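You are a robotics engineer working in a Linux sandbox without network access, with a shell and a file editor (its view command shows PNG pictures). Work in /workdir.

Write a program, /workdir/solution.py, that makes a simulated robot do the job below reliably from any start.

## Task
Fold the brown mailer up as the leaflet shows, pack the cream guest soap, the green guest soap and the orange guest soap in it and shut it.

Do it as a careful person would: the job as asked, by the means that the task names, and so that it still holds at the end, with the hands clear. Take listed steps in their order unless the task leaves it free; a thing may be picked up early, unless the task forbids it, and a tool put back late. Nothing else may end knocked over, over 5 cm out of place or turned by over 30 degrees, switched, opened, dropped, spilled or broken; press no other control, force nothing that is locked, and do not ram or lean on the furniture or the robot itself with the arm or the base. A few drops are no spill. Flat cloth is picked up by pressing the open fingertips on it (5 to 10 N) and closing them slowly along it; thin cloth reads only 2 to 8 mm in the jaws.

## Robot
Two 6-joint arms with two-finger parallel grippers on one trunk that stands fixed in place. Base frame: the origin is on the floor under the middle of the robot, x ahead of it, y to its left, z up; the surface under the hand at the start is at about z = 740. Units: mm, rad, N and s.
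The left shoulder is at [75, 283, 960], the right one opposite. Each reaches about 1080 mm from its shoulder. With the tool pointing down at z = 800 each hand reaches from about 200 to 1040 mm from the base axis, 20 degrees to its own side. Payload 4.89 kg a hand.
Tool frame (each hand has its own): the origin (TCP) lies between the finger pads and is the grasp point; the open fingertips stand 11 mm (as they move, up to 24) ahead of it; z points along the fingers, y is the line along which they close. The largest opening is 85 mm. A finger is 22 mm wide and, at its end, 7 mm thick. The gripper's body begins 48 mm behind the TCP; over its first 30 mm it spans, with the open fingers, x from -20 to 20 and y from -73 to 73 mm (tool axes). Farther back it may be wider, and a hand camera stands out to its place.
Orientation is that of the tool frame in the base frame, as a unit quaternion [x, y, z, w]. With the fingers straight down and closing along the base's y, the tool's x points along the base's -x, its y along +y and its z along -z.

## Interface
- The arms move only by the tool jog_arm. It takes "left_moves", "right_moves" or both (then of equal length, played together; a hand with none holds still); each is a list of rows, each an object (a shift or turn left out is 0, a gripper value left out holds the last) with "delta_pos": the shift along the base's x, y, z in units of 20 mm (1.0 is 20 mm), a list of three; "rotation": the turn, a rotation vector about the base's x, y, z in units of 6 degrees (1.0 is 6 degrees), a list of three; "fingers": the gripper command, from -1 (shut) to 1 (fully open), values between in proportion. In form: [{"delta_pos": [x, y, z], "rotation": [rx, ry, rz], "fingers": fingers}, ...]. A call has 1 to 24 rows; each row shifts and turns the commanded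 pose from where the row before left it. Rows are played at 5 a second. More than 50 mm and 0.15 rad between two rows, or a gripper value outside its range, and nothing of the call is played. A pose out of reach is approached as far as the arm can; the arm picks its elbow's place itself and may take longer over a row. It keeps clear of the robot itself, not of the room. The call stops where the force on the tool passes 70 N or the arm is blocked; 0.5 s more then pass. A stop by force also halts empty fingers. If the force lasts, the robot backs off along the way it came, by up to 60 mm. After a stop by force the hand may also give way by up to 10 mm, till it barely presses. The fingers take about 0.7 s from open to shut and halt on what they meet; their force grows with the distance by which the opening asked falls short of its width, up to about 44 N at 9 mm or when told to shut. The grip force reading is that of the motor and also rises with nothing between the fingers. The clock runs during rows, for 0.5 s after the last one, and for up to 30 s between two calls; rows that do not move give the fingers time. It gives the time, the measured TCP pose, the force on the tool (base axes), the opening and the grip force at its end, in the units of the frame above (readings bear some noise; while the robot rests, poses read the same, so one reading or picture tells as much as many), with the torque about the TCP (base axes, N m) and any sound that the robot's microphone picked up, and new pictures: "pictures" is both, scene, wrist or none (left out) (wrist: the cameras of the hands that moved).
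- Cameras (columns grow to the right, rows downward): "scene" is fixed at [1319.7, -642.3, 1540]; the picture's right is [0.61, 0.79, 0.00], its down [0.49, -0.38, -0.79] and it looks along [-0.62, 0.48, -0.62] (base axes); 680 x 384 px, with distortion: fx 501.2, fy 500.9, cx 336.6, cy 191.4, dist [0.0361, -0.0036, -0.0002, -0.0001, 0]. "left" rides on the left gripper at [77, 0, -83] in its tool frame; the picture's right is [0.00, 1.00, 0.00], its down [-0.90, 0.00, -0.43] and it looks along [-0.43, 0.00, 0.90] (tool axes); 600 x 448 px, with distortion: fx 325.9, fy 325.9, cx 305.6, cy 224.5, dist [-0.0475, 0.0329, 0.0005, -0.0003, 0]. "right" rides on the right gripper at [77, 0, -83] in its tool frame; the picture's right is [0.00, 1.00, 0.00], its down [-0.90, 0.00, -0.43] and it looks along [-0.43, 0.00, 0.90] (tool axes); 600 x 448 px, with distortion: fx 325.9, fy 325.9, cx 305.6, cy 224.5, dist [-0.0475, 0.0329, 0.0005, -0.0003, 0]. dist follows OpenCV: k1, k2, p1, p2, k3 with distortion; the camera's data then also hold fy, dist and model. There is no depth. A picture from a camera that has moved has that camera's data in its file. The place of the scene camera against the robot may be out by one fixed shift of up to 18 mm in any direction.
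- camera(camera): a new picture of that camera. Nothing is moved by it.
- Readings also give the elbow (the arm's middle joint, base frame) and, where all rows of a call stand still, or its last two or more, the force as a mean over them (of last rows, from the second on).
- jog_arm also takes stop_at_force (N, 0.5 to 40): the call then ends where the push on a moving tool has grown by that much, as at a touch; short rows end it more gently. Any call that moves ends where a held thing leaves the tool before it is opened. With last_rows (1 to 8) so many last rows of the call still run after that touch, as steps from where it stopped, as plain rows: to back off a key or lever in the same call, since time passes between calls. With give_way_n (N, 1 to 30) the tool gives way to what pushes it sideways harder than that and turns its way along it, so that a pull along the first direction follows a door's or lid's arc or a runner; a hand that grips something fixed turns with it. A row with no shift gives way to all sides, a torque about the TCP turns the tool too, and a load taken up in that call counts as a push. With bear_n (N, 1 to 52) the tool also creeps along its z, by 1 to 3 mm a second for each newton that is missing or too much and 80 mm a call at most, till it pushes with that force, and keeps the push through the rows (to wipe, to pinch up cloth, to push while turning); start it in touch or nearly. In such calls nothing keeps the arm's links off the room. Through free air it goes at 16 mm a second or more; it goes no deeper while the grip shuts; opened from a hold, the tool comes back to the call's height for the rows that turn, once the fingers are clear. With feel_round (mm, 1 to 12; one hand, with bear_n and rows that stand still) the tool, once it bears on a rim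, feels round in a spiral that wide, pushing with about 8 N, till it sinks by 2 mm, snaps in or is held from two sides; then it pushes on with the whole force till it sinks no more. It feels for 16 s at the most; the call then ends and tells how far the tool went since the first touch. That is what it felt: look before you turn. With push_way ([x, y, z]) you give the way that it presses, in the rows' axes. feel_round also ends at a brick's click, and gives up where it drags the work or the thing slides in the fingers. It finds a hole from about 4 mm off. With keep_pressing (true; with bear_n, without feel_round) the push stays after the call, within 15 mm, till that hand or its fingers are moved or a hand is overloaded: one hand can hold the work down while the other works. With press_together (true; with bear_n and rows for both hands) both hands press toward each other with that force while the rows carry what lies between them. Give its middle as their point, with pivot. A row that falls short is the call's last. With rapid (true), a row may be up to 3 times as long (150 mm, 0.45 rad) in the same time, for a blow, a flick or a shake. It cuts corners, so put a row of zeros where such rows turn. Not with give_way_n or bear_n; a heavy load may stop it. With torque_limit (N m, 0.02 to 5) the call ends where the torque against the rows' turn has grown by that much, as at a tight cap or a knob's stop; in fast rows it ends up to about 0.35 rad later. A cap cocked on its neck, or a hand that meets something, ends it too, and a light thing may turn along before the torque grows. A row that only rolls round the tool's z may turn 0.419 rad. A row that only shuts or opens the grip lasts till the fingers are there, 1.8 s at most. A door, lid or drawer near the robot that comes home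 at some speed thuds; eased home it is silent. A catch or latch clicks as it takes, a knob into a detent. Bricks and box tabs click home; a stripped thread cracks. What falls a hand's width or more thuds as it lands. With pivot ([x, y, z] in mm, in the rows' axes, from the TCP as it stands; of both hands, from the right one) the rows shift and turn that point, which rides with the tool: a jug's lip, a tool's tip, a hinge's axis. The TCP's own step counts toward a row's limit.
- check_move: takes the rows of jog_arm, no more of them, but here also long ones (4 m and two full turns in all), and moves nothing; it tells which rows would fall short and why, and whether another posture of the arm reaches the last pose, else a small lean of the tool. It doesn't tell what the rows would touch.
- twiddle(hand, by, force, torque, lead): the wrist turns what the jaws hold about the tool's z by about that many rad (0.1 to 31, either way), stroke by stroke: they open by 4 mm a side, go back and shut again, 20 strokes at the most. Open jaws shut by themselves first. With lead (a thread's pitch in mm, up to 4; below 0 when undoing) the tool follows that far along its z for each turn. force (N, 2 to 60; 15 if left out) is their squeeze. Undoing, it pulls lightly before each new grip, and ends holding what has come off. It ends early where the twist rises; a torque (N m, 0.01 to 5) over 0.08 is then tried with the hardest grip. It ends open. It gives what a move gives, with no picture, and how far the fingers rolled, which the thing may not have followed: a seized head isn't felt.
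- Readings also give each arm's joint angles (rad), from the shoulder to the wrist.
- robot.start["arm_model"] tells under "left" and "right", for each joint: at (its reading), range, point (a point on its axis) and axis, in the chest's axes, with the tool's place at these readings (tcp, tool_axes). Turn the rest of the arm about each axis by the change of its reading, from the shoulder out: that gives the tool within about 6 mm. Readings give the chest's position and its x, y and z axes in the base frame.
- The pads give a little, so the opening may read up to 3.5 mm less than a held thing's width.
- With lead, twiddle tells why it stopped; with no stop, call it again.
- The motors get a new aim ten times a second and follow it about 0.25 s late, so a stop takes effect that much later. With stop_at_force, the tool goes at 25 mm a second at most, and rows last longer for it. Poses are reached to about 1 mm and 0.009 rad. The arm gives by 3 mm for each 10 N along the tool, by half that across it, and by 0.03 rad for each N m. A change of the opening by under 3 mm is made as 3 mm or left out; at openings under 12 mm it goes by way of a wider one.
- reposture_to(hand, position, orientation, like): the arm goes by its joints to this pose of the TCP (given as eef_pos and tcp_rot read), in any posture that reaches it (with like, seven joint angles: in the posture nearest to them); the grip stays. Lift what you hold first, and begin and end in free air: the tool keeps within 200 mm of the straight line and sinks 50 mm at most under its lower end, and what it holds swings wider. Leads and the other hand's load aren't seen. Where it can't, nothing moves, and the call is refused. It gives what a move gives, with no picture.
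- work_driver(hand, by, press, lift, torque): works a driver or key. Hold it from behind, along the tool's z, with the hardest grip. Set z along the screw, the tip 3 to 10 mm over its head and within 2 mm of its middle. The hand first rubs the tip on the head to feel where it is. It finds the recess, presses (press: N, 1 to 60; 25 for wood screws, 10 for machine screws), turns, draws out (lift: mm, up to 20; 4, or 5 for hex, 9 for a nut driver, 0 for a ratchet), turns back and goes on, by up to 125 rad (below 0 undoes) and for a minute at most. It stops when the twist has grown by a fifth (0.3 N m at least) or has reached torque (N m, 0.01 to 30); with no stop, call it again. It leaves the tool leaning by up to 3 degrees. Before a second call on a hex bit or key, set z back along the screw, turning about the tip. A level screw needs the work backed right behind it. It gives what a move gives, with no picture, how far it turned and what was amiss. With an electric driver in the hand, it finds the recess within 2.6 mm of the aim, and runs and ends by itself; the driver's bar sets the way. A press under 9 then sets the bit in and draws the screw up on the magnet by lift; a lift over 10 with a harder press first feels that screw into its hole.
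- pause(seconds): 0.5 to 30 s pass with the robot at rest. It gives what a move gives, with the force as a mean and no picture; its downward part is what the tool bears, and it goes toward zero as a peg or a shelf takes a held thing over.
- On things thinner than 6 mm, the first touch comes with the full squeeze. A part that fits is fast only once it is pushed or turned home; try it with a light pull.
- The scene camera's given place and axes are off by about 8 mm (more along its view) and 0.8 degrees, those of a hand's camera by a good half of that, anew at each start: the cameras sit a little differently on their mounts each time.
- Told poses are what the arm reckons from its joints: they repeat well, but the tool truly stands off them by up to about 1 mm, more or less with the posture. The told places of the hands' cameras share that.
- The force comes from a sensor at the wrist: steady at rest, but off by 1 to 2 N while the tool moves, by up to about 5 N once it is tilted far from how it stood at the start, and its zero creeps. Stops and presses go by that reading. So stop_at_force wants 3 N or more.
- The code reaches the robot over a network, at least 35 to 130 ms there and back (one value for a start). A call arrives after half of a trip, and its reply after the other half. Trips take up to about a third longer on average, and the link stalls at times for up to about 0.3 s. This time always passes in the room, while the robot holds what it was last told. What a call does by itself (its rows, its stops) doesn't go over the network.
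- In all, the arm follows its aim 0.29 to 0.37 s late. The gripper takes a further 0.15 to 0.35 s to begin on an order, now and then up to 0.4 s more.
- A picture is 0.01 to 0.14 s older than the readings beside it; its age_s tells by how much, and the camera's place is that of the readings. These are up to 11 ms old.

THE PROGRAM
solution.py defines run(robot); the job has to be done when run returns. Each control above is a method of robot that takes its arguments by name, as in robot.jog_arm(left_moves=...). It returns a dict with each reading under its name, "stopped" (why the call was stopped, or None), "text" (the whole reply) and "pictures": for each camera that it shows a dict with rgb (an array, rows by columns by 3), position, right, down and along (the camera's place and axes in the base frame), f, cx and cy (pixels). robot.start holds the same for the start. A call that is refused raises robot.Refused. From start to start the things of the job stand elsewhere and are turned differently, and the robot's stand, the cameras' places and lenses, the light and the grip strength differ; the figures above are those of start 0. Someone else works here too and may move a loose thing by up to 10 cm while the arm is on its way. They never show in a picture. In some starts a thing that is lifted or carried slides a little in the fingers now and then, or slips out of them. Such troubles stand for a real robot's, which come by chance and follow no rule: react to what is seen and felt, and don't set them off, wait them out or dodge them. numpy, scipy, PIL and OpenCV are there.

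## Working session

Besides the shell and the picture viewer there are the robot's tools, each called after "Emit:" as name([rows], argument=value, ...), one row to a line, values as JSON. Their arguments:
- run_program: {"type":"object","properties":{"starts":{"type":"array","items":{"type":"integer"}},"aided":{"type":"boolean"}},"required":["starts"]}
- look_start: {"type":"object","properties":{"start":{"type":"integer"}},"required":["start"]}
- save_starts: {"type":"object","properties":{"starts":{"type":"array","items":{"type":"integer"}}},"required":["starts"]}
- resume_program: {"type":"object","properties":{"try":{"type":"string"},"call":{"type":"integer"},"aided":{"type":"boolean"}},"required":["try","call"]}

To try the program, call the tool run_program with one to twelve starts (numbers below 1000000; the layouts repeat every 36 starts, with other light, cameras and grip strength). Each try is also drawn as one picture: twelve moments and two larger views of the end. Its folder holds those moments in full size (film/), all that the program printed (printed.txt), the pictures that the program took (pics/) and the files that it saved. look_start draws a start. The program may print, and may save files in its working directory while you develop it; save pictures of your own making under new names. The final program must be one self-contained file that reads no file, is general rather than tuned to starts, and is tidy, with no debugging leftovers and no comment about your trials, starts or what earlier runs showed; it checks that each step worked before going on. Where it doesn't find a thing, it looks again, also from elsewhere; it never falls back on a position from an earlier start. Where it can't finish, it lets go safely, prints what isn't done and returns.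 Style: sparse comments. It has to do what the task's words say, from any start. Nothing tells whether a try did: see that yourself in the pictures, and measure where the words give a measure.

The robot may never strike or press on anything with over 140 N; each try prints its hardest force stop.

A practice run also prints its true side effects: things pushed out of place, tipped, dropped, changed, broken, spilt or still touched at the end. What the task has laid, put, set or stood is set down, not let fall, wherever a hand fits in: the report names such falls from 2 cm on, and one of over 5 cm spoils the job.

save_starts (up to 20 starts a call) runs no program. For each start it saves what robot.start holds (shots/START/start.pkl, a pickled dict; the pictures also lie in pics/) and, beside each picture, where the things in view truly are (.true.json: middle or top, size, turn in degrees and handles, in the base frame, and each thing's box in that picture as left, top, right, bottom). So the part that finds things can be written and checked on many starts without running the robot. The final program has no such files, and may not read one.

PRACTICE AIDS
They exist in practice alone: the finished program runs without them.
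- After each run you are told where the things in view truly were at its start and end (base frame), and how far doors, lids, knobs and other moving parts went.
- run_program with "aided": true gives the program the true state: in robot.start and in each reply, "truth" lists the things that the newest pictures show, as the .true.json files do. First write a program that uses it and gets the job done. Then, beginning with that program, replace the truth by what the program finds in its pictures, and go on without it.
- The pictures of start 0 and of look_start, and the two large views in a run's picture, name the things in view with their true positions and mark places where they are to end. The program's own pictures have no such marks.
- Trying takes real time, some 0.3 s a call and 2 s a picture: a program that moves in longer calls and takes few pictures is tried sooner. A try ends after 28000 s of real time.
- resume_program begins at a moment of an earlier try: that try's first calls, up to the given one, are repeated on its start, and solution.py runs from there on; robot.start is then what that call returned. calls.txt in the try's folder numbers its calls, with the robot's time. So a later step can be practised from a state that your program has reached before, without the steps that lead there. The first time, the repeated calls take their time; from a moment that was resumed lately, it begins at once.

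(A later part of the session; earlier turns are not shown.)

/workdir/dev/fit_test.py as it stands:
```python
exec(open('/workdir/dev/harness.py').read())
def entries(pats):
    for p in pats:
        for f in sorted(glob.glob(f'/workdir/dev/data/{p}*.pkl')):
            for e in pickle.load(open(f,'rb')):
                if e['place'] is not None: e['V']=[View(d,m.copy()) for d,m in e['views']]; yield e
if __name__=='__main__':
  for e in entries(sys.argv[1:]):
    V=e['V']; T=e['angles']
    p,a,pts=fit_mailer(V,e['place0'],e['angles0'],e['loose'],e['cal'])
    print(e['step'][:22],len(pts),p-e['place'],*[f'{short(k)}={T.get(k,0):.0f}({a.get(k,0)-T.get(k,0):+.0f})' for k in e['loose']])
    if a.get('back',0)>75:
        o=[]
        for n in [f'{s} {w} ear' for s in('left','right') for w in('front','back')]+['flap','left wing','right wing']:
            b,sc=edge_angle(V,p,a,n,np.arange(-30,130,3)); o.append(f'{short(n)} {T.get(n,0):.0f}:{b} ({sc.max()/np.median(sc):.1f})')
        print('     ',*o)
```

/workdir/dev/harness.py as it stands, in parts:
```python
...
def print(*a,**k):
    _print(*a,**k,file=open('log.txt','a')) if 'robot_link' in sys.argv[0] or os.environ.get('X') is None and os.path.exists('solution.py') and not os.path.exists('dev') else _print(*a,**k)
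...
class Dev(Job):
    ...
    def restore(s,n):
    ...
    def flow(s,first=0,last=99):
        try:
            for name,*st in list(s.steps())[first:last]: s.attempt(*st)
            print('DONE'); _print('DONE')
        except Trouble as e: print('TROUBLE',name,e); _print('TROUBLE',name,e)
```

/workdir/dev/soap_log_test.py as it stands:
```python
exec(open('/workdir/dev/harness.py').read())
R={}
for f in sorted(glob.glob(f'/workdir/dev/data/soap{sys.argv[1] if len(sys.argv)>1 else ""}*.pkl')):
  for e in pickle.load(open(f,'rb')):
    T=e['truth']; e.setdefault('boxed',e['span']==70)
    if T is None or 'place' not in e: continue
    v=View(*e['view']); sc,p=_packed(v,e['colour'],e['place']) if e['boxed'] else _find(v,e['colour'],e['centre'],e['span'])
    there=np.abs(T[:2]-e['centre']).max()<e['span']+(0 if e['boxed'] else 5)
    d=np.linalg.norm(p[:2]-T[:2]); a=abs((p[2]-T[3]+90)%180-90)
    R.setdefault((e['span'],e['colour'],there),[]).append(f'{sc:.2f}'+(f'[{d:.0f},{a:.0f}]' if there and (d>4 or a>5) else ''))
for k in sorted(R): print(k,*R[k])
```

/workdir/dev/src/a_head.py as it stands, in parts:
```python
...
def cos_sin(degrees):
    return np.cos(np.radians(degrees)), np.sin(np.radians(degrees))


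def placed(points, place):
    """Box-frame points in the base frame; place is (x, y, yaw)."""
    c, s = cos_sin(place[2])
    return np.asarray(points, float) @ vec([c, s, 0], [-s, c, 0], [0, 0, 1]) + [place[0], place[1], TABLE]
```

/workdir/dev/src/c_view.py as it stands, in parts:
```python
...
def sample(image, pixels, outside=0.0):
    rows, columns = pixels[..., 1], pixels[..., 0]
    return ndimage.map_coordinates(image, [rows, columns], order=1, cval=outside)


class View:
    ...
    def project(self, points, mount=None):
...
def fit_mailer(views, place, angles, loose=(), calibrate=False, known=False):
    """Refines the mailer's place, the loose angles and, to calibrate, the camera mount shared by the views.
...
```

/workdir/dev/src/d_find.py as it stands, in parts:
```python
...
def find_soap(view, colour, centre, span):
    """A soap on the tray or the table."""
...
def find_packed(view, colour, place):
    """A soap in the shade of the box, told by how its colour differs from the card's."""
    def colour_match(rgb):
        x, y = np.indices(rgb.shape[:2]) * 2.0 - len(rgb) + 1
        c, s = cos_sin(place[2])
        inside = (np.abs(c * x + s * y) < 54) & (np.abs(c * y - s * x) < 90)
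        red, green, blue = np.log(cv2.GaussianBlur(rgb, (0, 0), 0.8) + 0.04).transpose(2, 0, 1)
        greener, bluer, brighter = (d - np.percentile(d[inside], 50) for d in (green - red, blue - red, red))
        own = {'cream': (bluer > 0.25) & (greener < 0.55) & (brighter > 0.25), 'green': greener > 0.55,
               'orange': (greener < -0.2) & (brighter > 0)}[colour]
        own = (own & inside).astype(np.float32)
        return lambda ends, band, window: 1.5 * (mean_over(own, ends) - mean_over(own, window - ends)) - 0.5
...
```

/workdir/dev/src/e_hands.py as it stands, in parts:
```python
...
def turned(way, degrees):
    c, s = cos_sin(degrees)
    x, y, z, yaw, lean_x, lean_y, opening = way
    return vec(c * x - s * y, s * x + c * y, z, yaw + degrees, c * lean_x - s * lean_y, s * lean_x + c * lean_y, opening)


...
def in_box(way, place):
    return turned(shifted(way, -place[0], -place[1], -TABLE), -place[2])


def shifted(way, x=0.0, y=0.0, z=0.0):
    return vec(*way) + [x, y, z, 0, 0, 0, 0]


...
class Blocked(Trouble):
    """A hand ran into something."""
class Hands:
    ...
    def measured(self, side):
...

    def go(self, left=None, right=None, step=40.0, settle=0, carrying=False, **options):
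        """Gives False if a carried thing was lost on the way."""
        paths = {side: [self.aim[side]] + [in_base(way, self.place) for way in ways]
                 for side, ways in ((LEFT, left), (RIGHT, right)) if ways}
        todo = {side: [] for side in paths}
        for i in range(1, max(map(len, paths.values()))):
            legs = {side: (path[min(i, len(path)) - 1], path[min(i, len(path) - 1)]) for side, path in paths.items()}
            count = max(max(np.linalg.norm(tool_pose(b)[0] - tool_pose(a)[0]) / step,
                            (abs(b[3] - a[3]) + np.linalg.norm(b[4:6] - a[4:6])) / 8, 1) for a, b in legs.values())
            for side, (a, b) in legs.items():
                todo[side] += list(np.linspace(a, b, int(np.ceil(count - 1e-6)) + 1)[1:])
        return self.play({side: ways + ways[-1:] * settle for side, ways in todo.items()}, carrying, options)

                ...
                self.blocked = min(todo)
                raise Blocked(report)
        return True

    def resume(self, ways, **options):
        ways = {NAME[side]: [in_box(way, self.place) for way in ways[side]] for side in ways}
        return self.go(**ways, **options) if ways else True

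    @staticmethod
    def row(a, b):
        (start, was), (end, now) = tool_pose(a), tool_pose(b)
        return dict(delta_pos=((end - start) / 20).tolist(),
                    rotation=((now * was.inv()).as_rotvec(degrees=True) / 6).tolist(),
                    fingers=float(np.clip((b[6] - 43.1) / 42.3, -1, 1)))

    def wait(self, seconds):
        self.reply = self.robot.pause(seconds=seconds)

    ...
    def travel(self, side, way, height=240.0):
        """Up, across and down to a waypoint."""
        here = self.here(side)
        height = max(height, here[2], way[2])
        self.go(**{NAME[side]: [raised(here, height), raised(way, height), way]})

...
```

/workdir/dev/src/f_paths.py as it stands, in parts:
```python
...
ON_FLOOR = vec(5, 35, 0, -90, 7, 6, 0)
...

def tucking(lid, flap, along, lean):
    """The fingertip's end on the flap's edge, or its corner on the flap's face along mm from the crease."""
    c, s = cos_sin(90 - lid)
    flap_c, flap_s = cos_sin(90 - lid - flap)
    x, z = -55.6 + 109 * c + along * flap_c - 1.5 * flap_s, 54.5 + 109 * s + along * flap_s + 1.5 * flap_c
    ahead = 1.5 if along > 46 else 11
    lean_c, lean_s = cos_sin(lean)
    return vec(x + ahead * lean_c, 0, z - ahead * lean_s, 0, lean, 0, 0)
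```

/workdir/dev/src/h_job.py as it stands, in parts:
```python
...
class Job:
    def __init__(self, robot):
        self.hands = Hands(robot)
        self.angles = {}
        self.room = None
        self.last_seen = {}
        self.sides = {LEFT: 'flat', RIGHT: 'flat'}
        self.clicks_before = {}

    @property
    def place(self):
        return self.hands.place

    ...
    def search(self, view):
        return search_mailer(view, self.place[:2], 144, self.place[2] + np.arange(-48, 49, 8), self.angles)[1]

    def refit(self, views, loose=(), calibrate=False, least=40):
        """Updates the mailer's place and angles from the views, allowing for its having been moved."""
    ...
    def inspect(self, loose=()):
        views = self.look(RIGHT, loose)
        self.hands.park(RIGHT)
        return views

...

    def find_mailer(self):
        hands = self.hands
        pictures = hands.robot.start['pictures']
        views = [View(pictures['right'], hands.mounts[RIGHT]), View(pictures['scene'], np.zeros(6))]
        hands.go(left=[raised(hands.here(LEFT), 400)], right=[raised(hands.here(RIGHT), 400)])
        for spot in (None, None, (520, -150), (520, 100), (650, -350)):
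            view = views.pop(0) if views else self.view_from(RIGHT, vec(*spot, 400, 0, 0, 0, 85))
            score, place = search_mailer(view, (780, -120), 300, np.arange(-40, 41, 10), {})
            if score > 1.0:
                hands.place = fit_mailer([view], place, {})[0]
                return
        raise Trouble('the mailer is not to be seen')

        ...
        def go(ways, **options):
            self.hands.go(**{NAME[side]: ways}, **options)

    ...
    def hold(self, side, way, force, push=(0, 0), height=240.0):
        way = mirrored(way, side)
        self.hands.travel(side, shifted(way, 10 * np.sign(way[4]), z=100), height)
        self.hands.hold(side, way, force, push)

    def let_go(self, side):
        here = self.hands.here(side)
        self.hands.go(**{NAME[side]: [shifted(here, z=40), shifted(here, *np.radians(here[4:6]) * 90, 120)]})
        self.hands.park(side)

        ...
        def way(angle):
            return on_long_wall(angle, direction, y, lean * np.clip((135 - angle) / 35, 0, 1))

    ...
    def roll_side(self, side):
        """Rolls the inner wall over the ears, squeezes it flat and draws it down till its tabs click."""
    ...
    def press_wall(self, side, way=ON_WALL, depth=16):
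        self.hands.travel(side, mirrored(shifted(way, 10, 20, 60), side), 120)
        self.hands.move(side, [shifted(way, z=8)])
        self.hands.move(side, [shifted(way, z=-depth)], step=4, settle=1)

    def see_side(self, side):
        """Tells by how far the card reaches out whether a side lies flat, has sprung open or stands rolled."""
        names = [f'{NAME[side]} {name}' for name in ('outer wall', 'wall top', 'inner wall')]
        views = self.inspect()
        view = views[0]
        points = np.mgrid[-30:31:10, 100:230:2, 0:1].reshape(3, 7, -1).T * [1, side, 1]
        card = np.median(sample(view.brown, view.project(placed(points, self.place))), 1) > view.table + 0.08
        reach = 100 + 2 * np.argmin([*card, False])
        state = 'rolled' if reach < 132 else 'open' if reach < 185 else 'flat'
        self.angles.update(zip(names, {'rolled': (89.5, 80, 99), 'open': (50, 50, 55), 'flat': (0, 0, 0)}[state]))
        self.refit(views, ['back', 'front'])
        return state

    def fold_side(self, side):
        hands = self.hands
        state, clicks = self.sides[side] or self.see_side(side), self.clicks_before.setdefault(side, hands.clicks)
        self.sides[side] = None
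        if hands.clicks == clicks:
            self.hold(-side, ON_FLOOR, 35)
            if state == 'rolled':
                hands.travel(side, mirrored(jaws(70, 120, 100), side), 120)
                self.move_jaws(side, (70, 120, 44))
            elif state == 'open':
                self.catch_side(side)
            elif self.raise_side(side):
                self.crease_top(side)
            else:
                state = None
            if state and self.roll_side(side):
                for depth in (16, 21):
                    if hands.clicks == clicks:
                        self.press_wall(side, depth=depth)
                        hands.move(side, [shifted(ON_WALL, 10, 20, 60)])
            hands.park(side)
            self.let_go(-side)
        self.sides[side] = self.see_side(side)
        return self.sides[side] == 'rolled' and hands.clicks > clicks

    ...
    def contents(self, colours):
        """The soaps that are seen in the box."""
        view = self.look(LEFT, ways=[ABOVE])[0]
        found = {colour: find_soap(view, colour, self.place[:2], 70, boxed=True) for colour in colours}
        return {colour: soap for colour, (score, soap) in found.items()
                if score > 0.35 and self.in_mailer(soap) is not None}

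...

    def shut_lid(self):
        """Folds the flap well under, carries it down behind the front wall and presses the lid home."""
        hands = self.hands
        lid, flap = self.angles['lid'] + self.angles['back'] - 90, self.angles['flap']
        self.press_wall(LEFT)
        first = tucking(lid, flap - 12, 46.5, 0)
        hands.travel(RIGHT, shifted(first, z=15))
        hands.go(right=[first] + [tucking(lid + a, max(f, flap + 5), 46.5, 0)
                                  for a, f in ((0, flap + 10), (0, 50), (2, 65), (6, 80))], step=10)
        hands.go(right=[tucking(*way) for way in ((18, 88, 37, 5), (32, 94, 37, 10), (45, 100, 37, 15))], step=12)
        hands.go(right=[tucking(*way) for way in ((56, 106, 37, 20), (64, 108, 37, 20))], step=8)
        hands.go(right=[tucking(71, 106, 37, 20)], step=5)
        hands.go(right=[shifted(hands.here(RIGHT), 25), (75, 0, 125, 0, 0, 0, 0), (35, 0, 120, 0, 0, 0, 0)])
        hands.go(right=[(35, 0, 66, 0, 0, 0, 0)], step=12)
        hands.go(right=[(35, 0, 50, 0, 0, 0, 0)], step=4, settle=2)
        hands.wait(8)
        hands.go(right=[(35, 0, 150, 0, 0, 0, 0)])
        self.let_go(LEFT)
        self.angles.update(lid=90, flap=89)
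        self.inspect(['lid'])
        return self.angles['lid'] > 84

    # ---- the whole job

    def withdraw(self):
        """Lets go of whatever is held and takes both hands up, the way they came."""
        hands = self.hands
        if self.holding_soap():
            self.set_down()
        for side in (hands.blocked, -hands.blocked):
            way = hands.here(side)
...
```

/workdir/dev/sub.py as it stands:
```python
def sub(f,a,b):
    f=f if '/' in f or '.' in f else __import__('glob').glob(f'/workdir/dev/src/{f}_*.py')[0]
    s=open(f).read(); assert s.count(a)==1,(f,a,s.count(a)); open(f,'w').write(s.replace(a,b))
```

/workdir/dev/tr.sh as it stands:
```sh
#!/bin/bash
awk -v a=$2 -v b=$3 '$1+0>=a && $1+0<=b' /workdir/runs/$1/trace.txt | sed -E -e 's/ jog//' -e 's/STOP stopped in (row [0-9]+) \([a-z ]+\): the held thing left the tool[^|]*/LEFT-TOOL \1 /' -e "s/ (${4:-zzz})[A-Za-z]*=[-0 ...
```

```bash
cd /workdir; python3 - <<'E'
import sys,re; sys.path.insert(0,'dev')
from sub import sub
sub('d',"""(bluer > 0.25) & (greener < 0.55) & (brighter > 0.25), 'green': greener > 0.55,""","""(bluer > 0.18) & (greener < 0.36) & (brighter > 0.3), 'green': greener > 0.36,""")
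sub('h',"find_soap(view, colour, self.place[:2], 70, boxed=True)","find_packed(view, colour, self.place)")
# transient stops
s=open('dev/src/e_hands.py').read()
a=s.index("        return self.play({side: ways + ways[-1:]"); b=s.index("    @staticmethod")
s=s[:a]+'''        todo = {side: ways + ways[-1:] * settle for side, ways in todo.items()}
        return self.play(todo, options, dict(step=step, carrying=carrying, jolts=jolts))

    def play(self, todo, options, manner):
        while any(todo.values()):
            rows = {NAME[side] + '_moves': [self.row(a, b) for a, b in zip([self.aim[side]] + ways, ways[:24])]
                    for side, ways in todo.items()}
            self.reply = self.robot.jog_arm(**rows, **options)
            self.clicks += sum(line.count('click') for line in self.reply['text'].splitlines() if 'heard' in line)
            stop = self.reply['stopped'] or ''
            short = {side: text for side in todo for key, text in self.reply.items()
                     if f'{NAME[side]} hand out of reach' in key}
            report = stop + ''.join(short.values())
            done = int(re.search(r'row (\\d+)|$', report).group(1) or 24)
            idle = {side: [self.aim[side]] for side in NAME if side not in todo}
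            self.aim.update({side: ways[:done][-1] for side, ways in todo.items()})
            todo = {side: ways[done:] or [self.aim[side]] * bool(stop) for side, ways in todo.items()}
            if not report:
                continue
            # A stop sets both aims back to where the hands are, falling short only that hand's.
            self.aim.update({side: self.measured(side) for side in (NAME if stop else short)})
            if not stop and any(todo.values()):
                return self.resume(todo, **manner, **options)
            lost, jolted = 'left the tool' in stop, any(f'({NAME[side]} hand)' in stop for side in idle)
            if stop and not (jolted and manner['jolts'] > 3):
                self.resume({side: ways for side, ways in idle.items() if self.pressing(side, ways[0])},
                            step=6, settle=1, jolts=4)
            if lost and manner['carrying']:
                return False
            if (lost or jolted) and manner['jolts'] < 3:
                return self.resume(todo, **{**manner, 'jolts': manner['jolts'] + 1}, **options)
            if stop or float(re.search(r'short by ([\\d.]+)|$', report).group(1) or 0) > 20:
                self.blocked = min(todo)
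                raise Blocked(report)
        return True

    def pressing(self, side, aim):
        return np.linalg.norm((aim - self.aim[side])[:3]) > 3

    def resume(self, ways, **options):
        ways = {NAME[side]: [in_box(way, self.place) for way in ways[side]] for side in ways}
        return self.go(**ways, **options) if ways else True

'''+s[b:]
s=s.replace("step=40.0, settle=0, carrying=False, **options):\n        \"\"\"Gives False if a carried thing was lost on the way.\"\"\"","step=40.0, settle=0, carrying=False, jolts=0, **options):\n        \"\"\"Gives False if a carried thing was lost on the way. A few jolts to the idle hand are ridden out.\"\"\"")
open('dev/src/e_hands.py','w').write(s)

s=open('dev/src/f_paths.py').read()
a=s.index("def tucking(")
s=s[:a]+'''def tucking(lid, flap, along, lean=0.0, yaw=0.0, opening=0.0, ahead=0.0):
    """The hand with its point so far ahead of the flap's face, along mm from the flap's crease."""
    c, s = cos_sin(90 - lid)
    flap_c, flap_s = cos_sin(90 - lid - flap)
    x, z = -55.6 + 109 * c + along * flap_c - 1.5 * flap_s, 54.5 + 109 * s + along * flap_s + 1.5 * flap_c
    ahead -= opening / 2
    return vec(x + ahead * cos_sin(lean)[0], 0, z - ahead * cos_sin(lean)[1], yaw, lean, 0, opening)
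'''
open('dev/src/f_paths.py','w').write(s)

s=open('dev/src/h_job.py').read()
a=s.index("    def shut_lid(self):"); b=s.index("    # ---- the whole job")
s=s[:a]+'''    def shut_lid(self):
        """One finger folds the flap well under while the other brings the lid down, then presses it home."""
        hands = self.hands
        lid, flap = self.angles['lid'] + self.angles['back'] - 90, self.angles['flap']
        self.press_wall(LEFT)
        first = tucking(lid, flap - 12, 46.5, ahead=1.5)
        hands.travel(RIGHT, shifted(first, z=15))
        hands.go(right=[first] + [tucking(lid + a, max(f, flap + 5), 46.5, ahead=1.5)
                                  for a, f in ((0, flap + 10), (0, 50), (2, 65), (6, 80))], step=10)
        hands.go(right=[tucking(8, 82, 40, yaw=90)])
        hands.go(right=[tucking(8, 82, 39, 0, 90, opening) for opening in (8, 16, 24, 32, 40, 48, 55)], settle=1)
        for ways, step in ((((18, 88, 37, 5), (32, 94, 37, 10), (45, 100, 37, 15)), 10),
                           (((56, 107, 37, 18), (64, 110, 37, 18), (71, 107, 30, 16), (77, 103, 20, 10)), 5)):
            hands.go(right=[tucking(*way, 90, 55) for way in ways], step=step)
        hands.go(right=[(52, 0, 70, 90, 0, 0, 55), (52, 0, 50, 90, 0, 0, 55)], step=4, settle=1)
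        hands.wait(10)
        hands.go(right=[(52, 0, 150, 90, 0, 0, 55)])
        self.let_go(LEFT)
        self.angles.update(lid=90, flap=89)
        view = self.inspect(['lid'])[0]
        return abs(self.angles['lid'] - 91) < 7 and self.card_reach(view, 0) < 85

'''+s[b:]
a=s.index("    def see_side(self, side):"); b=s.index("    def fold_side(")
s=s[:a]+'''    def see_side(self, side):
        """Whether a side lies flat, has sprung open or stands rolled."""
        views = self.inspect()
        reach = self.card_reach(views[0], 90 * side)
        state = 'rolled' if reach < 132 else 'open' if reach < 185 else 'flat'
        self.take_side_as(side, state)
        self.refit(views, ['back', 'front'])
        return state

    def take_side_as(self, side, state):
        angles = {'rolled': (89.5, 80, 99), 'open': (50, 50, 55), 'flat': (0, 0, 0)}[state]
        self.angles.update(zip((f'{NAME[side]} {name}' for name in ('outer wall', 'wall top', 'inner wall')), angles))

'''+s[b:]
s=s.replace("""            if state and self.roll_side(side):
""","""            if state and self.roll_side(side):
                self.take_side_as(side, 'rolled')
""")
s=s.replace('''    def find_mailer(self):''','''    def card_reach(self, view, direction):
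        """How far from the middle of the box the card hides the table in a direction."""
        distances = np.arange(60 + 40 * abs(cos_sin(direction)[1]), 230, 2)
        lines = [[turned(vec(d, aside, 0, 0, 0, 0, 0), direction)[:3] for aside in range(-30, 31, 10)] for d in distances]
        card = np.median(sample(view.brown, view.project(placed(lines, self.place))), 1) > view.table + 0.08
        return distances[np.argmin([*card[:-1], False])]

    def find_mailer(self):''')
s=s.replace("self.hold(-side, ON_FLOOR, 35)","self.hold(-side, ON_FLOOR, 32)")
open('dev/src/h_job.py','w').write(s)
E
dev/py dev/soap_log_test.py | grep "^(70"; grep -E "fold_ears" -B1 runs/057_start20/log.txt | cut -c1-200 | head -3;  grep -E "flap=" runs/057_start20/log.txt | cut -c1-150 | head -4
cat > dev/fit4.py <<'E'
exec(open('/workdir/dev/fit_test.py').read().split("if __name__")[0])
for e in entries(sys.argv[1:]):
    if not e['step'].startswith('fold_ears'): continue
    V=e['V']; T=e['angles']; A=e['angles0']
    o=str({short(k):round(v) for k,v in A.items() if k in('back','lid','flap','front')})+f" true b{T['back']:.0f} l{T['lid']:.0f} f{T['flap']:.0f}"
    for B in (A,dict(A,lid=0,flap=25),dict(A,lid=0,flap=25,back=84),dict(A,back=84)):
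        p,a,pts=fit_mailer(V,e['place'],B,['back','front']); o+=f" | b{a['back']:.0f} n{len(pts)}"
    print(o)
E
dev/py dev/fit4.py 17984038
```

```text
(70, 'cream', np.False_) 0.12 0.42 0.19 0.08 0.09 0.13 0.45 0.25
(70, 'cream', np.True_) 0.66 0.74 0.74 0.75 0.69 0.77 0.70 0.78 0.72 0.76
(70, 'green', np.False_) 0.03 0.04 0.00 0.03 0.02 0.03
(70, 'green', np.True_) 0.82 0.78 0.79 0.77 0.81 0.82 0.82 0.82 0.77 0.77
(70, 'orange', np.False_) 0.00 0.03 0.02 0.02
(70, 'orange', np.True_) 0.76 0.69 0.77 0.77
  #139 True moved [ 1.4 -0.2 -0.1] err [0.  0.4 0. ] back=82(+14) front=82(+1) | RbackE=92 RfrontE=86 
fold_ears[-1] -> True #140 t=354
--
  #46 True moved [12.5 -4.5 -1. ] err [-1.  -0.3  0.6] flap=52(+1) |  [ 2.4  0.6 -2.1 -0.3 -0.4 -0.2]
  #64 True moved [4.  0.3 0.4] err [0.  1.  0.1] back=56(+1) lid=1(-1) flap=25(+2) |  
  #91 True moved [-1.  -2.  -2.1] err [-0.4  0.8  0.3] back=55(+2) lid=1(-3) flap=25(+5) front=88(+1) | LfrontE=-19 RfrontE=-19 
  #109 True moved [3.4 0.2 0.7] err [-0.5  0.5  0.2] back=86(+3) front=88(+1) | flap=26 LbackE=-11 RbackE=-11 
{'flap': 28, 'back': 89, 'lid': -2, 'front': 87} true b82 l0 f25 | b85 n252 | b91 n209 | b83 n229 | b84 n224
{'flap': 28, 'back': 89, 'lid': -2, 'front': 89} true b89 l-1 f25 | b90 n244 | b88 n247 | b88 n247 | b90 n241
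{'flap': 30, 'back': 90, 'lid': -2, 'front': 89} true b82 l1 f26 | b85 n234 | b91 n194 | b84 n258 | b85 n234
{'flap': 30, 'back': 89, 'lid': -2, 'front': 89} true b89 l-1 f26 | b90 n251 | b88 n260 | b88 n260 | b90 n251
{'flap': 28, 'back': 90, 'lid': -2, 'front': 85} true b84 l1 f25 | b86 n278 | b85 n277 | b85 n277 | b86 n278
{'flap': 28, 'back': 89, 'lid': -2, 'front': 89} true b89 l-1 f25 | b90 n288 | b88 n301 | b88 n301 | b90 n289
{'flap': 27, 'back': 89, 'lid': -1, 'front': 88} true b82 l1 f25 | b84 n219 | b96 n161 | b83 n222 | b84 n218
{'flap': 27, 'back': 88, 'lid': -1, 'front': 89} true b89 l-1 f25 | b89 n291 | b89 n297 | b89 n297 | b89 n291
```

```bash
cd /workdir; python3 - <<'E'
import sys,re; sys.path.insert(0,'dev')
from sub import sub
sub('d',"(bluer > 0.18) & (greener < 0.36) & (brighter > 0.3)","(bluer > 0.25) & (greener < 0.36) & (brighter > 0.35)")
sub('h',"""        starts = [self.place, self.search(views[0])]
        start = max((fit_mailer(views, start, self.angles) for start in starts), key=lambda fit: len(fit[2]))[0]
        place, angles, points = fit_mailer(views, start, self.angles, loose, calibrate)
""","""        def best(fits):
            return max(fits, key=lambda fit: len(fit[2]))

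        start = best(fit_mailer(views, start, self.angles) for start in (self.place, self.search(views[0])))[0]
        guesses = [self.angles] + [{**self.angles, name: self.angles.get(name, 0) + change}
                                   for name in loose[:not calibrate] for change in (-7, 7)]
        place, angles, points = best(fit_mailer(views, start, guess, loose, calibrate) for guess in guesses)
""")
E
dev/py dev/soap_log_test.py | grep "^(70, 'cream"
cat > solution.py <<'E'
exec(open('/workdir/dev/harness.py').read())
def run(robot):
    j=Dev(robot); j.restore(394); j.flow(17)
E
```

```text
(70, 'cream', np.False_) -0.12 -0.11 -0.08 -0.13 -0.14 -0.13 0.04 0.16
(70, 'cream', np.True_) 0.73 0.78 0.72 0.56 0.75 0.81 0.76 0.79 0.76 0.75
```

Emit:
resume_program(try="057_start5", call=394, aided=true)

```text
start 5: the program ran to its end; ended at 1027 s after 22 calls; force stops 1, the hardest at 70 N; side effects: none; picture: runs/058_start5/film.png
truly, at the start (base frame, mm): brown mailer middle [740.0, -60.0, 741.0], turned 90.0 degrees; cream guest soap middle [680.0, 243.0, 755.0], turned -1.0 degrees; brown mailer inside top [736.0, -60.0, 743.0], turned 90.0 degrees; green guest soap middle [685.0, 317.0, 755.0], turned -6.0 degrees; orange guest soap middle [689.0, 391.0, 755.0], turned -2.0 degrees; guest soap tray middle [685.0, 317.0, 746.0], turned -3.0 degrees; brown mailer left lid wing middle [574.0, -166.0, 741.0], turned to 0.0 degrees (shut 90.0, open 0.0); brown mailer lid middle [576.0, -60.0, 741.0], turned to -0.0 degrees (shut 90.0, open 0.0); brown mailer tuck flap middle [498.0, -60.0, 741.0], turned to -0.0 degrees (shut 90.0, open 0.0); brown mailer left back ear middle [658.0, -180.0, 741.0], turned to 0.0 degrees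 (shut 90.0, open 0.0); brown mailer back wall middle [657.0, -60.0, 741.0], turned to -0.0 degrees (shut 90.0, open 0.0); brown mailer right inner wall middle [740.0, 124.0, 741.0], turned to 0.0 degrees (shut 90.0, open 0.0); brown mailer right wall top middle [740.0, 95.0, 741.0], turned to 0.0 degrees (shut 90.0, open 0.0); brown mailer left outer wall middle [740.0, -185.0, 741.0], turned to -0.0 degrees (shut 90.0, open 0.0); brown mailer right lid wing middle [574.0, 46.0, 741.0], turned to 0.0 degrees (shut 90.0, open 0.0); brown mailer left wall top middle [740.0, -215.0, 741.0], turned to 0.0 degrees (shut 90.0, open 0.0)
truly, at the end (base frame, mm): brown mailer middle [428.0, 43.0, 741.0], turned 89.0 degrees; cream guest soap middle [418.0, -9.0, 754.0], turned 180.0 degrees; green guest soap middle [425.0, 94.0, 754.0], turned 178.0 degrees; orange guest soap middle [424.0, 43.0, 754.0], turned 179.0 degrees; mailer leaflet middle [465.0, -491.0, 873.0], turned 92.0 degrees; brown mailer left wall top middle [427.0, -52.0, 794.0], turned to 91.4 degrees (shut 90.0, open 0.0); brown mailer left outer wall middle [427.0, -55.0, 768.0], turned to 89.5 degrees (shut 90.0, open 0.0); brown mailer left lid wing middle [427.0, -44.0, 773.0], turned to 88.8 degrees (shut 90.0, open 0.0); brown mailer left inner wall middle [427.0, -48.0, 768.0], turned to 87.9 degrees (shut 90.0, open 0.0); guest soap tray middle [685.0, 328.0, 746.0], turned -3.0 degrees; brown mailer lid middle [427.0, 43.0, 792.0], turned to 91.3 degrees (shut 90.0, open 0.0)
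truly, parts that move: brown mailer left lid wing turns from 90 (shut) to 0 (open) degrees: 0 at the start, -1.5 to 147.9 on the way, 88.8 at the end; brown mailer lid turns from 90 (shut) to 0 (open) degrees: -0 at the start, -1.5 to 91.3 on the way, 91.3 at the end; brown mailer tuck flap turns from 90 (shut) to 0 (open) degrees: -0 at the start, -0 to 101.5 on the way, 88.2 at the end; brown mailer left back ear turns from 90 (shut) to 0 (open) degrees: 0 at the start, -27.5 to 160.5 on the way, 89.5 at the end; brown mailer back wall turns from 90 (shut) to 0 (open) degrees: -0 at the start, -0.1 to 147.5 on the way, 91.1 at the end; brown mailer right inner wall turns from 90 (shut) to 0 (open) degrees: 0 at the start, 0 to 108.3 on the way, 96 at the end; brown mailer right wall top turns from 90 (shut) to 0 (open) degrees: 0 at the start, -2.2 to 98.6 on the way, 83.2 at the end; brown mailer left outer wall turns from 90 (shut) to 0 (open) degrees: -0 at the start, -0.1 to 90.5 on the way, 89.5 at the end
DONE
```

```bash
cd /workdir; dev/tr.sh 058_start5 396 412 '[LR](front|back|outer|top|inner)|back' 200 | sed -E 's/ l\[[^)]*\)//'; tail -4 runs/058_start5/log.txt
```

```text
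396 t=971 L[8 101 63 -90 -0 20] w45.4 F(-0 0 0) r[55 -319 330 60 -0 0] w59.2 F(0 -0 -0)  | Lwing=88 front=90 flap=28 Rwing=86 d=[0.7 0.9 0.5]
397 t=974 L[9 101 54 -90 0 21] w48.0 F(-3 -1 42) r[54 -320 330 60 -0 0] w59.2 F(0 0 -0)  | Lwing=88 front=90 flap=28 d=[0.7 0.9 0.5]
398 t=978 R[-47 1 229 0 0 0] w0.0 F(-0 0 0)  | Lwing=88 flap=28 front=90 Rwing=86 d=[0.7 0.9 0.5]
399 t=981 R[1 0 170 0 0 0] w0.0 F(1 -0 3)  | flap=78 Lwing=88 lid=6 Rwing=86 front=90 d=[ 1.7  0.9 -0.5]
400 t=984 R[-1 -0 165 90 -0 -0] w0.0 F(1 0 3)  | flap=82 Lwing=88 lid=6 Rwing=86 front=90 d=[ 1.7  0.9 -0.5]
401 t=986 R[-29 0 161 90 -0 0] w54.4 F(1 1 2)  | flap=82 Lwing=88 lid=6 Rwing=86 front=90 d=[ 1.7  0.9 -0.5]
402 t=989 R[17 -0 111 90 15 0] w54.4 F(1 0 3)  | flap=102 Lwing=88 lid=40 Rwing=86 front=90 d=[ 1.7  0.9 -0.5]
403 t=992 R[26 0 67 90 10 0] w56.0 F(4 -2 6)  | Lwing=88 flap=101 lid=72 front=90 Rwing=88 d=[ 1.7  0.9 -0.5]
404 t=993 R[36 -0 68 90 6 -0] w54.4 F(-1 1 1)  LEFT-TOOL row 4 | Lwing=88 flap=100 lid=75 front=89 Rwing=88 d=[ 1.7  0.9 -0.5]
405 t=996 L[10 102 54 -90 -0 21] w49.6 F(-4 0 46) r[36 0 68 90 6 -0] w54.4 F(-1 -0 1)  | Lwing=88 flap=100 lid=75 front=89 Rwing=88 d=[ 1.7  0.9 -0.5]
406 t=998 R[52 -0 52 90 0 -0] w54.7 F(-0 -1 6)  | front=89 flap=88 Lwing=89 lid=91 Rwing=89 d=[ 1.7  0.9 -0.5]
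407 pau t=1009 r[52 -0 52 90 0 -0] w54.7 F(-0 -0 6)  | front=89 flap=88 Lwing=89 lid=91 Rwing=89 d=[ 1.7  0.9 -0.5]
408 t=1010 R[52 -0 149 90 0 -0] w54.1 F(1 0 -1)  | Lwing=89 lid=91 flap=88 front=89 d=[ 1.7  0.9 -0.5]
409 t=1012 L[8 121 125 -90 -0 20] w36.5 F(-0 -0 0) r[53 0 149 90 0 -0] w54.1 F(0 0 -0)  LEFT-TOOL row 3 | Lwing=89 lid=91 front=89 flap=88 Rwing=89 d=[ 1.7  0.9 -0.5]
410 t=1012 L[8 133 160 -90 -0 20] w46.1 F(0 0 0) r[53 0 149 90 0 -0] w54.1 F(0 0 0)  | lid=91 front=89 flap=88 Lwing=89 Rwing=89 d=[ 1.7  0.9 -0.5]
411 t=1016 L[48 518 237 -60 -0 0] w60.2 F(-0 -0 0) r[53 0 149 90 0 -0] w54.1 F(0 0 -0)  | lid=91 front=89 flap=88 Rwing=89 Lwing=89 d=[ 1.7  0.9 -0.5]
412 t=1021 R[46 -0 246 -0 16 -0] w82.6 F(0 0 -1)  | lid=91 front=89 flap=88 Rwing=89 Lwing=89 d=[ 1.7  0.9 -0.5]
restored 394 0.2
  #415 True moved [ 1.7  0.9 -0.5] err [-0.4 -1.   0.2] lid=91(-3) | flap=88 
shut_lid[] -> True #416 t=1027
DONE
```

```bash
cd /workdir; python3 - <<'E'
import sys,re; sys.path.insert(0,'dev')
from sub import sub
sub('h',"""        for ways, step in ((((18, 88, 37, 5), (32, 94, 37, 10), (45, 100, 37, 15)), 10),
                           (((56, 107, 37, 18), (64, 110, 37, 18), (71, 107, 30, 16), (77, 103, 20, 10)), 5)):
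            hands.go(right=[tucking(*way, 90, 55) for way in ways], step=step)
""","""        hands.go(right=[tucking(*way, 90, 55) for way in TUCK], step=6)
""")
sub('f',"""

def fingertip(""","""# (lid, flap, mm along the flap, lean) while the lid is brought down
TUCK = [(18, 86, 37, 0), (32, 90, 37, 0), (45, 96, 37, 0), (56, 105, 37, 6), (63, 113, 36, 10), (67, 114, 34, 11),
        (73, 110, 27, 10), (78, 105, 19, 6)]


def fingertip(""")
E
cat > solution.py <<'E'
exec(open('/workdir/dev/harness.py').read())
def run(robot):
    j=Dev(robot); j.restore(394)
    go=j.hands.go
    def g(**k):
        if k.get('step')==6 and len(k.get('right',[]))==8:
            for w in k['right']: go(right=[shifted(w,-3)],step=6)
        else: return go(**k)
    j.hands.go=g
    j.flow(17); j.hands.wait(30); j.inspect(['lid'])
E
```

```text
(no output)
```

Emit:
resume_program(try="057_start5", call=394, aided=true)

```text
start 5: the program ran to its end; ended at 1077 s after 36 calls; force stops 0; side effects: none; picture: runs/059_start5/film.png
truly, at the start (base frame, mm): brown mailer middle [740.0, -60.0, 741.0], turned 90.0 degrees; cream guest soap middle [680.0, 243.0, 755.0], turned -1.0 degrees; brown mailer inside top [736.0, -60.0, 743.0], turned 90.0 degrees; green guest soap middle [685.0, 317.0, 755.0], turned -6.0 degrees; orange guest soap middle [689.0, 391.0, 755.0], turned -2.0 degrees; guest soap tray middle [685.0, 317.0, 746.0], turned -3.0 degrees; brown mailer left lid wing middle [574.0, -166.0, 741.0], turned to 0.0 degrees (shut 90.0, open 0.0); brown mailer lid middle [576.0, -60.0, 741.0], turned to -0.0 degrees (shut 90.0, open 0.0); brown mailer tuck flap middle [498.0, -60.0, 741.0], turned to -0.0 degrees (shut 90.0, open 0.0);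 brown mailer left back ear middle [658.0, -180.0, 741.0], turned to 0.0 degrees (shut 90.0, open 0.0); brown mailer back wall middle [657.0, -60.0, 741.0], turned to -0.0 degrees (shut 90.0, open 0.0); brown mailer right inner wall middle [740.0, 124.0, 741.0], turned to 0.0 degrees (shut 90.0, open 0.0); brown mailer right wall top middle [740.0, 95.0, 741.0], turned to 0.0 degrees (shut 90.0, open 0.0); brown mailer left outer wall middle [740.0, -185.0, 741.0], turned to -0.0 degrees (shut 90.0, open 0.0); brown mailer right lid wing middle [574.0, 46.0, 741.0], turned to 0.0 degrees (shut 90.0, open 0.0); brown mailer left wall top middle [740.0, -215.0, 741.0], turned to 0.0 degrees (shut 90.0, open 0.0)
truly, at the end (base frame, mm): brown mailer middle [428.0, 43.0, 741.0], turned 89.0 degrees; mailer leaflet middle [465.0, -491.0, 873.0], turned 92.0 degrees; brown mailer left wall top middle [427.0, -52.0, 794.0], turned to 91.7 degrees (shut 90.0, open 0.0); brown mailer left outer wall middle [427.0, -55.0, 768.0], turned to 89.5 degrees (shut 90.0, open 0.0); brown mailer left lid wing middle [427.0, -44.0, 773.0], turned to 88.8 degrees (shut 90.0, open 0.0); brown mailer left inner wall middle [427.0, -48.0, 768.0], turned to 87.5 degrees (shut 90.0, open 0.0); guest soap tray middle [685.0, 328.0, 746.0], turned -3.0 degrees; brown mailer lid middle [427.0, 43.0, 792.0], turned to 91.3 degrees (shut 90.0, open 0.0)
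truly, parts that move: brown mailer left lid wing turns from 90 (shut) to 0 (open) degrees: 0 at the start, 0 to 88.8 on the way, 88.8 at the end; brown mailer lid turns from 90 (shut) to 0 (open) degrees: -0 at the start, -1.4 to 91.3 on the way, 91.3 at the end; brown mailer tuck flap turns from 90 (shut) to 0 (open) degrees: -0 at the start, -0 to 119.8 on the way, 88.2 at the end; brown mailer left back ear turns from 90 (shut) to 0 (open) degrees: 0 at the start, 0 to 0 on the way, 0 at the end; brown mailer back wall turns from 90 (shut) to 0 (open) degrees: -0 at the start, -0 to 91.4 on the way, 91.1 at the end; brown mailer right inner wall turns from 90 (shut) to 0 (open) degrees: 0 at the start, 0 to 95.7 on the way, 95.7 at the end; brown mailer right wall top turns from 90 (shut) to 0 (open) degrees: 0 at the start, 0 to 83.4 on the way, 83.4 at the end; brown mailer left outer wall turns from 90 (shut) to 0 (open) degrees: -0 at the start, -0 to 89.5 on the way, 89.5 at the end
DONE
```

```bash
cd /workdir; dev/tr.sh 059_start5 401 440 '[LR](front|back|outer|top|inner|wing)|back' 200 | sed -E 's/ l\[[^)]*\)//; s/d=.*//' | grep -v "^4.. t=.... L" | head -14; tail -3 runs/059_start5/log.txt
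```

```text
401 t=986 R[-29 0 161 90 -0 0] w54.4 F(1 1 2)  | flap=82 li
402 t=988 R[-17 -0 152 90 -0 0] w54.4 F(1 -1 4)  | flap=90 li
403 t=989 R[4 -0 130 90 -0 0] w54.4 F(1 -1 4)  | flap=95 li
404 t=991 R[15 0 106 90 -1 0] w54.7 F(2 -0 4)  | flap=102 li
405 t=992 R[18 1 88 90 6 -0] w55.7 F(3 -0 6)  | flap=109 li
406 t=994 R[16 0 77 90 10 -0] w55.0 F(2 -1 3)  LEFT-TOOL row 2 | flap=117 li
407 t=996 L[10 101 54 -90 -0 21] w48.6 F(-2 0 46) r[16 0 78 90 10 -0] w55.0 F(3 0 2)  | flap=117 li
408 t=998 R[16 0 76 90 10 -0] w55.7 F(3 -0 7)  | flap=116 li
409 t=998 R[16 0 70 90 11 -0] w56.3 F(3 1 7)  | flap=120 li
410 t=999 R[19 0 67 90 11 -0] w56.0 F(3 1 8)  | flap=117 li
411 t=1000 R[21 0 65 90 7 -0] w56.3 F(3 -0 10)  | li
412 t=1002 R[37 -0 66 90 3 0] w54.4 F(-1 0 0)  LEFT-TOOL row 5 | flap=99 li
414 t=1007 R[52 1 52 90 0 -0] w54.7 F(0 0 6)  | front=89 flap=88 li
415 pau t=1018 r[52 0 52 90 0 0] w54.7 F(-0 0 6)  | front=89 flap=88 li
shut_lid[] -> True #424 t=1037
DONE
  #429 True moved [ 0.5  1.  -0.2] err [-0.5 -1.   0.2] lid=91(-3) |  
```

```bash
cd /workdir; python3 - <<'E'
import sys,re; sys.path.insert(0,'dev')
from sub import sub
sub('f',"""TUCK = [(18, 86, 37, 0), (32, 90, 37, 0), (45, 96, 37, 0), (56, 105, 37, 6), (63, 113, 36, 10), (67, 114, 34, 11),
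        (73, 110, 27, 10), (78, 105, 19, 6)]""","""TUCK = [(18, 86, 37, 0), (32, 90, 37, 0), (45, 97, 37, 0), (56, 107, 37, 6), (63, 115, 36, 10), (67, 116, 34, 11),
        (73, 112, 27, 10), (78, 106, 19, 6)]""")
sub('e',"if stop and not (jolted and manner['jolts'] > 3):","if stop and manner['jolts'] < 7:")
sub('e',"step=6, settle=1, jolts=4)","step=6, settle=1, jolts=max(manner['jolts'] + 1, 4))")
sub('e',"if (lost or jolted) and manner['jolts'] < 3:","if (lost or jolted) and manner['jolts'] < 6:")
s=open('dev/src/h_job.py').read()
a=s.index("    def shut_lid(self):"); b=s.index("    # ---- the whole job")
s=s[:a]+'''    def fold_flap(self, lid, flap):
        """Folds the flap down by its edge and keeps a finger on it while the jaws open over the lid."""
        hands = self.hands
        if lid > 25:
            ways = [shifted(tucking(lid, angle, 46.5, 0, 90, 85), -2, 0, -8) for angle in np.linspace(flap, 112, 8)]
            hands.travel(RIGHT, shifted(ways[0], 12))
            return hands.go(right=ways, step=6)
        first = tucking(lid, flap - 12, 46.5, ahead=1.5)
        hands.travel(RIGHT, shifted(first, z=15))
        hands.go(right=[first] + [tucking(lid + a, max(f, flap + 5), 46.5, ahead=1.5)
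                                  for a, f in ((0, flap + 10), (0, 50), (2, 65), (6, 80))], step=10)
        hands.go(right=[tucking(8, 82, 40, yaw=90)])
        hands.go(right=[tucking(8, 82, 39, 0, 90, opening) for opening in (8, 16, 24, 32, 40, 48, 55)], settle=1)

    def see_lid(self):
        """Whether the lid is shut; if not, how it and the flap stand."""
        self.angles.update(lid=90, flap=89)
        views = self.inspect(['lid'])
        if abs(self.angles['lid'] - 91) < 7 and self.card_reach(views[0], 0) < 85:
            return True
        fits = [fit_mailer(views, self.place, {**self.angles, 'lid': lid, 'flap': flap}, ['lid', 'flap'])
                for lid, flap in ((0, 28), (10, 50), (30, 50), (50, 46), (55, 65), (75, 95))]
        self.hands.place, self.angles, _ = max(fits, key=lambda fit: len(fit[2]))
        return False

    def shut_lid(self):
        """One finger holds the flap well under while the other brings the lid down and presses it home."""
        hands = self.hands
        if self.lid_tried and self.see_lid():
            return True
        self.lid_tried = True
        lid, flap = self.angles['lid'] + self.angles['back'] - 90, self.angles['flap']
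        self.press_wall(LEFT)
        if lid > 68 and flap > 80:
            hands.travel(RIGHT, vec(52, 0, 100, 90, 0, 0, 55))
        else:
            self.fold_flap(lid, flap)
            hands.go(right=[tucking(*way, 90, 55) for way in TUCK if way[0] > lid + 6], step=6)
        hands.go(right=[(52, 0, 70, 90, 0, 0, 55), (52, 0, 50, 90, 0, 0, 55)], step=4, settle=1)
        hands.wait(10)
        hands.go(right=[(52, 0, 150, 90, 0, 0, 55)])
        self.let_go(LEFT)
        return self.see_lid()

'''+s[b:]
s=s.replace("        self.clicks_before = {}\n","        self.clicks_before = {}\n        self.lid_tried = False\n")
open('dev/src/h_job.py','w').write(s)
E
cat > solution.py <<'E'
exec(open('/workdir/dev/harness.py').read())
def run(robot):
    j=Dev(robot); j.restore(415); j.lid_tried=True; j.angles['back']=90
    f=j.fold_flap
    def g(*a): print('fold_flap',a); return f(*a)
    j.fold_flap=g
    j.flow(17)
E
```

```text
(no output)
```

Emit:
resume_program(try="057_start5", call=415, aided=true)

```text
start 5: the program ran to its end; ended at 1083 s after 26 calls; force stops 0; side effects: none; picture: runs/060_start5/film.png
truly, at the start (base frame, mm): brown mailer middle [740.0, -60.0, 741.0], turned 90.0 degrees; cream guest soap middle [680.0, 243.0, 755.0], turned -1.0 degrees; brown mailer inside top [736.0, -60.0, 743.0], turned 90.0 degrees; green guest soap middle [685.0, 317.0, 755.0], turned -6.0 degrees; orange guest soap middle [689.0, 391.0, 755.0], turned -2.0 degrees; guest soap tray middle [685.0, 317.0, 746.0], turned -3.0 degrees; brown mailer left lid wing middle [574.0, -166.0, 741.0], turned to 0.0 degrees (shut 90.0, open 0.0); brown mailer lid middle [576.0, -60.0, 741.0], turned to -0.0 degrees (shut 90.0, open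 0.0); brown mailer tuck flap middle [498.0, -60.0, 741.0], turned to -0.0 degrees (shut 90.0, open 0.0); brown mailer left back ear middle [658.0, -180.0, 741.0], turned to 0.0 degrees (shut 90.0, open 0.0); brown mailer back wall middle [657.0, -60.0, 741.0], turned to -0.0 degrees (shut 90.0, open 0.0); brown mailer right inner wall middle [740.0, 124.0, 741.0], turned to 0.0 degrees (shut 90.0, open 0.0); brown mailer right wall top middle [740.0, 95.0, 741.0], turned to 0.0 degrees (shut 90.0, open 0.0); brown mailer left outer wall middle [740.0, -185.0, 741.0], turned to -0.0 degrees (shut 90.0, open 0.0); brown mailer right lid wing middle [574.0, 46.0, 741.0], turned to 0.0 degrees (shut 90.0, open 0.0); brown mailer left wall top middle [740.0, -215.0, 741.0], turned to 0.0 degrees (shut 90.0, open 0.0)
truly, at the end (base frame, mm): brown mailer middle [430.0, 43.0, 741.0], turned 89.0 degrees; mailer leaflet middle [465.0, -491.0, 873.0], turned 92.0 degrees; brown mailer left wall top middle [428.0, -52.0, 794.0], turned to 90.9 degrees (shut 90.0, open 0.0); brown mailer left outer wall middle [428.0, -55.0, 768.0], turned to 89.5 degrees (shut 90.0, open 0.0); brown mailer left lid wing middle [428.0, -44.0, 773.0], turned to 88.8 degrees (shut 90.0, open 0.0); brown mailer left inner wall middle [428.0, -48.0, 768.0], turned to 88.4 degrees (shut 90.0, open 0.0); guest soap tray middle [685.0, 328.0, 746.0], turned -3.0 degrees; brown mailer lid middle [429.0, 43.0, 792.0], turned to 91.5 degrees (shut 90.0, open 0.0)
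truly, parts that move: brown mailer left lid wing turns from 90 (shut) to 0 (open) degrees: 0 at the start, 0 to 88.8 on the way, 88.8 at the end; brown mailer lid turns from 90 (shut) to 0 (open) degrees: -0 at the start, -1.4 to 91.5 on the way, 91.5 at the end; brown mailer tuck flap turns from 90 (shut) to 0 (open) degrees: -0 at the start, -0 to 120.4 on the way, 88 at the end; brown mailer left back ear turns from 90 (shut) to 0 (open) degrees: 0 at the start, 0 to 0 on the way, 0 at the end; brown mailer back wall turns from 90 (shut) to 0 (open) degrees: -0 at the start, -0 to 91.5 on the way, 90.9 at the end; brown mailer right inner wall turns from 90 (shut) to 0 (open) degrees: 0 at the start, 0 to 96.3 on the way, 95.7 at the end; brown mailer right wall top turns from 90 (shut) to 0 (open) degrees: 0 at the start, 0 to 83.5 on the way, 83.5 at the end; brown mailer left outer wall turns from 90 (shut) to 0 (open) degrees: -0 at the start, -0 to 89.5 on the way, 89.5 at the end
DONE
```

```bash
cd /workdir; dev/tr.sh 060_start5 420 445 '[LR](front|back|outer|top|inner|wing)|back' 300 | sed -E 's/ l\[[^)]*\)//; s/ d=.*//' | grep -v "^4.. t=.... L" | head -14; cut -c1-150 runs/060_start5/log.txt | head -20
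```

```text
420 t=1027 R[56 -320 337 61 -0 0] w59.2 F(0 0 0)  | flap=46 lid=52
424 t=1039 R[44 -1 96 90 -0 -0] w84.8 F(-0 0 0)  | flap=46 lid=52 front=91
425 t=1043 R[-0 -2 66 90 -0 -0] w85.1 F(4 2 1)  | lid=62 flap=113 front=91
426 t=1045 R[20 -1 75 90 11 -0] w54.4 F(0 1 2)  LEFT-TOOL row 8 | lid=69 flap=120 front=91
428 t=1048 R[22 -1 63 90 7 -0] w57.3 F(-4 -4 7)  | lid=75 flap=111 front=91
429 t=1050 R[40 -0 65 90 2 0] w54.4 F(0 -0 -0)  LEFT-TOOL row 4 | flap=97 lid=81 front=90
431 t=1054 R[51 0 52 90 0 -0] w54.4 F(1 0 4)  | front=90 flap=88 lid=92
432 pau t=1065 r[51 0 52 90 0 -0] w54.4 F(1 0 4)  | front=90 flap=88 lid=92
433 t=1066 R[52 0 150 90 0 -0] w54.4 F(0 0 -1)  | lid=92 flap=88 front=90
437 t=1076 R[48 -0 247 0 16 -0] w83.2 F(0 -0 -0)  | lid=92 front=90 flap=88
439 t=1079 R[-73 0 306 0 -0 -0] w83.2 F(1 0 -0)  | lid=92 flap=88
441 t=1083 R[55 -319 338 61 -0 0] w60.2 F(-0 1 -0)  | lid=92
TAG 1798405795_6745_972
restored 415 0.2
  #419 True moved [ 0.   0.8 -0.3] err [-0.1 -1.   0.1] lid=52(+35) |  
fold_flap (np.float64(54.15637177935622), np.float64(46.328718189661046))
  #440 True moved [ 1.5  0.8 -0.2] err [-0.8 -1.1  0.2] lid=92(-4) | flap=88 
shut_lid[] -> True #441 t=1083
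DONE
```

```bash
cd /workdir; python3 - <<'E'
import sys,re; sys.path.insert(0,'dev')
from sub import sub
sub('h',"abs(self.angles['lid'] - 91) < 7","abs(self.angles['lid'] - 89) < 8")
E
cat > solution.py <<'E'
exec(open('/workdir/dev/harness.py').read())
def run(robot):
    Dev(robot).flow()
E
nproc
```

```text
2
```

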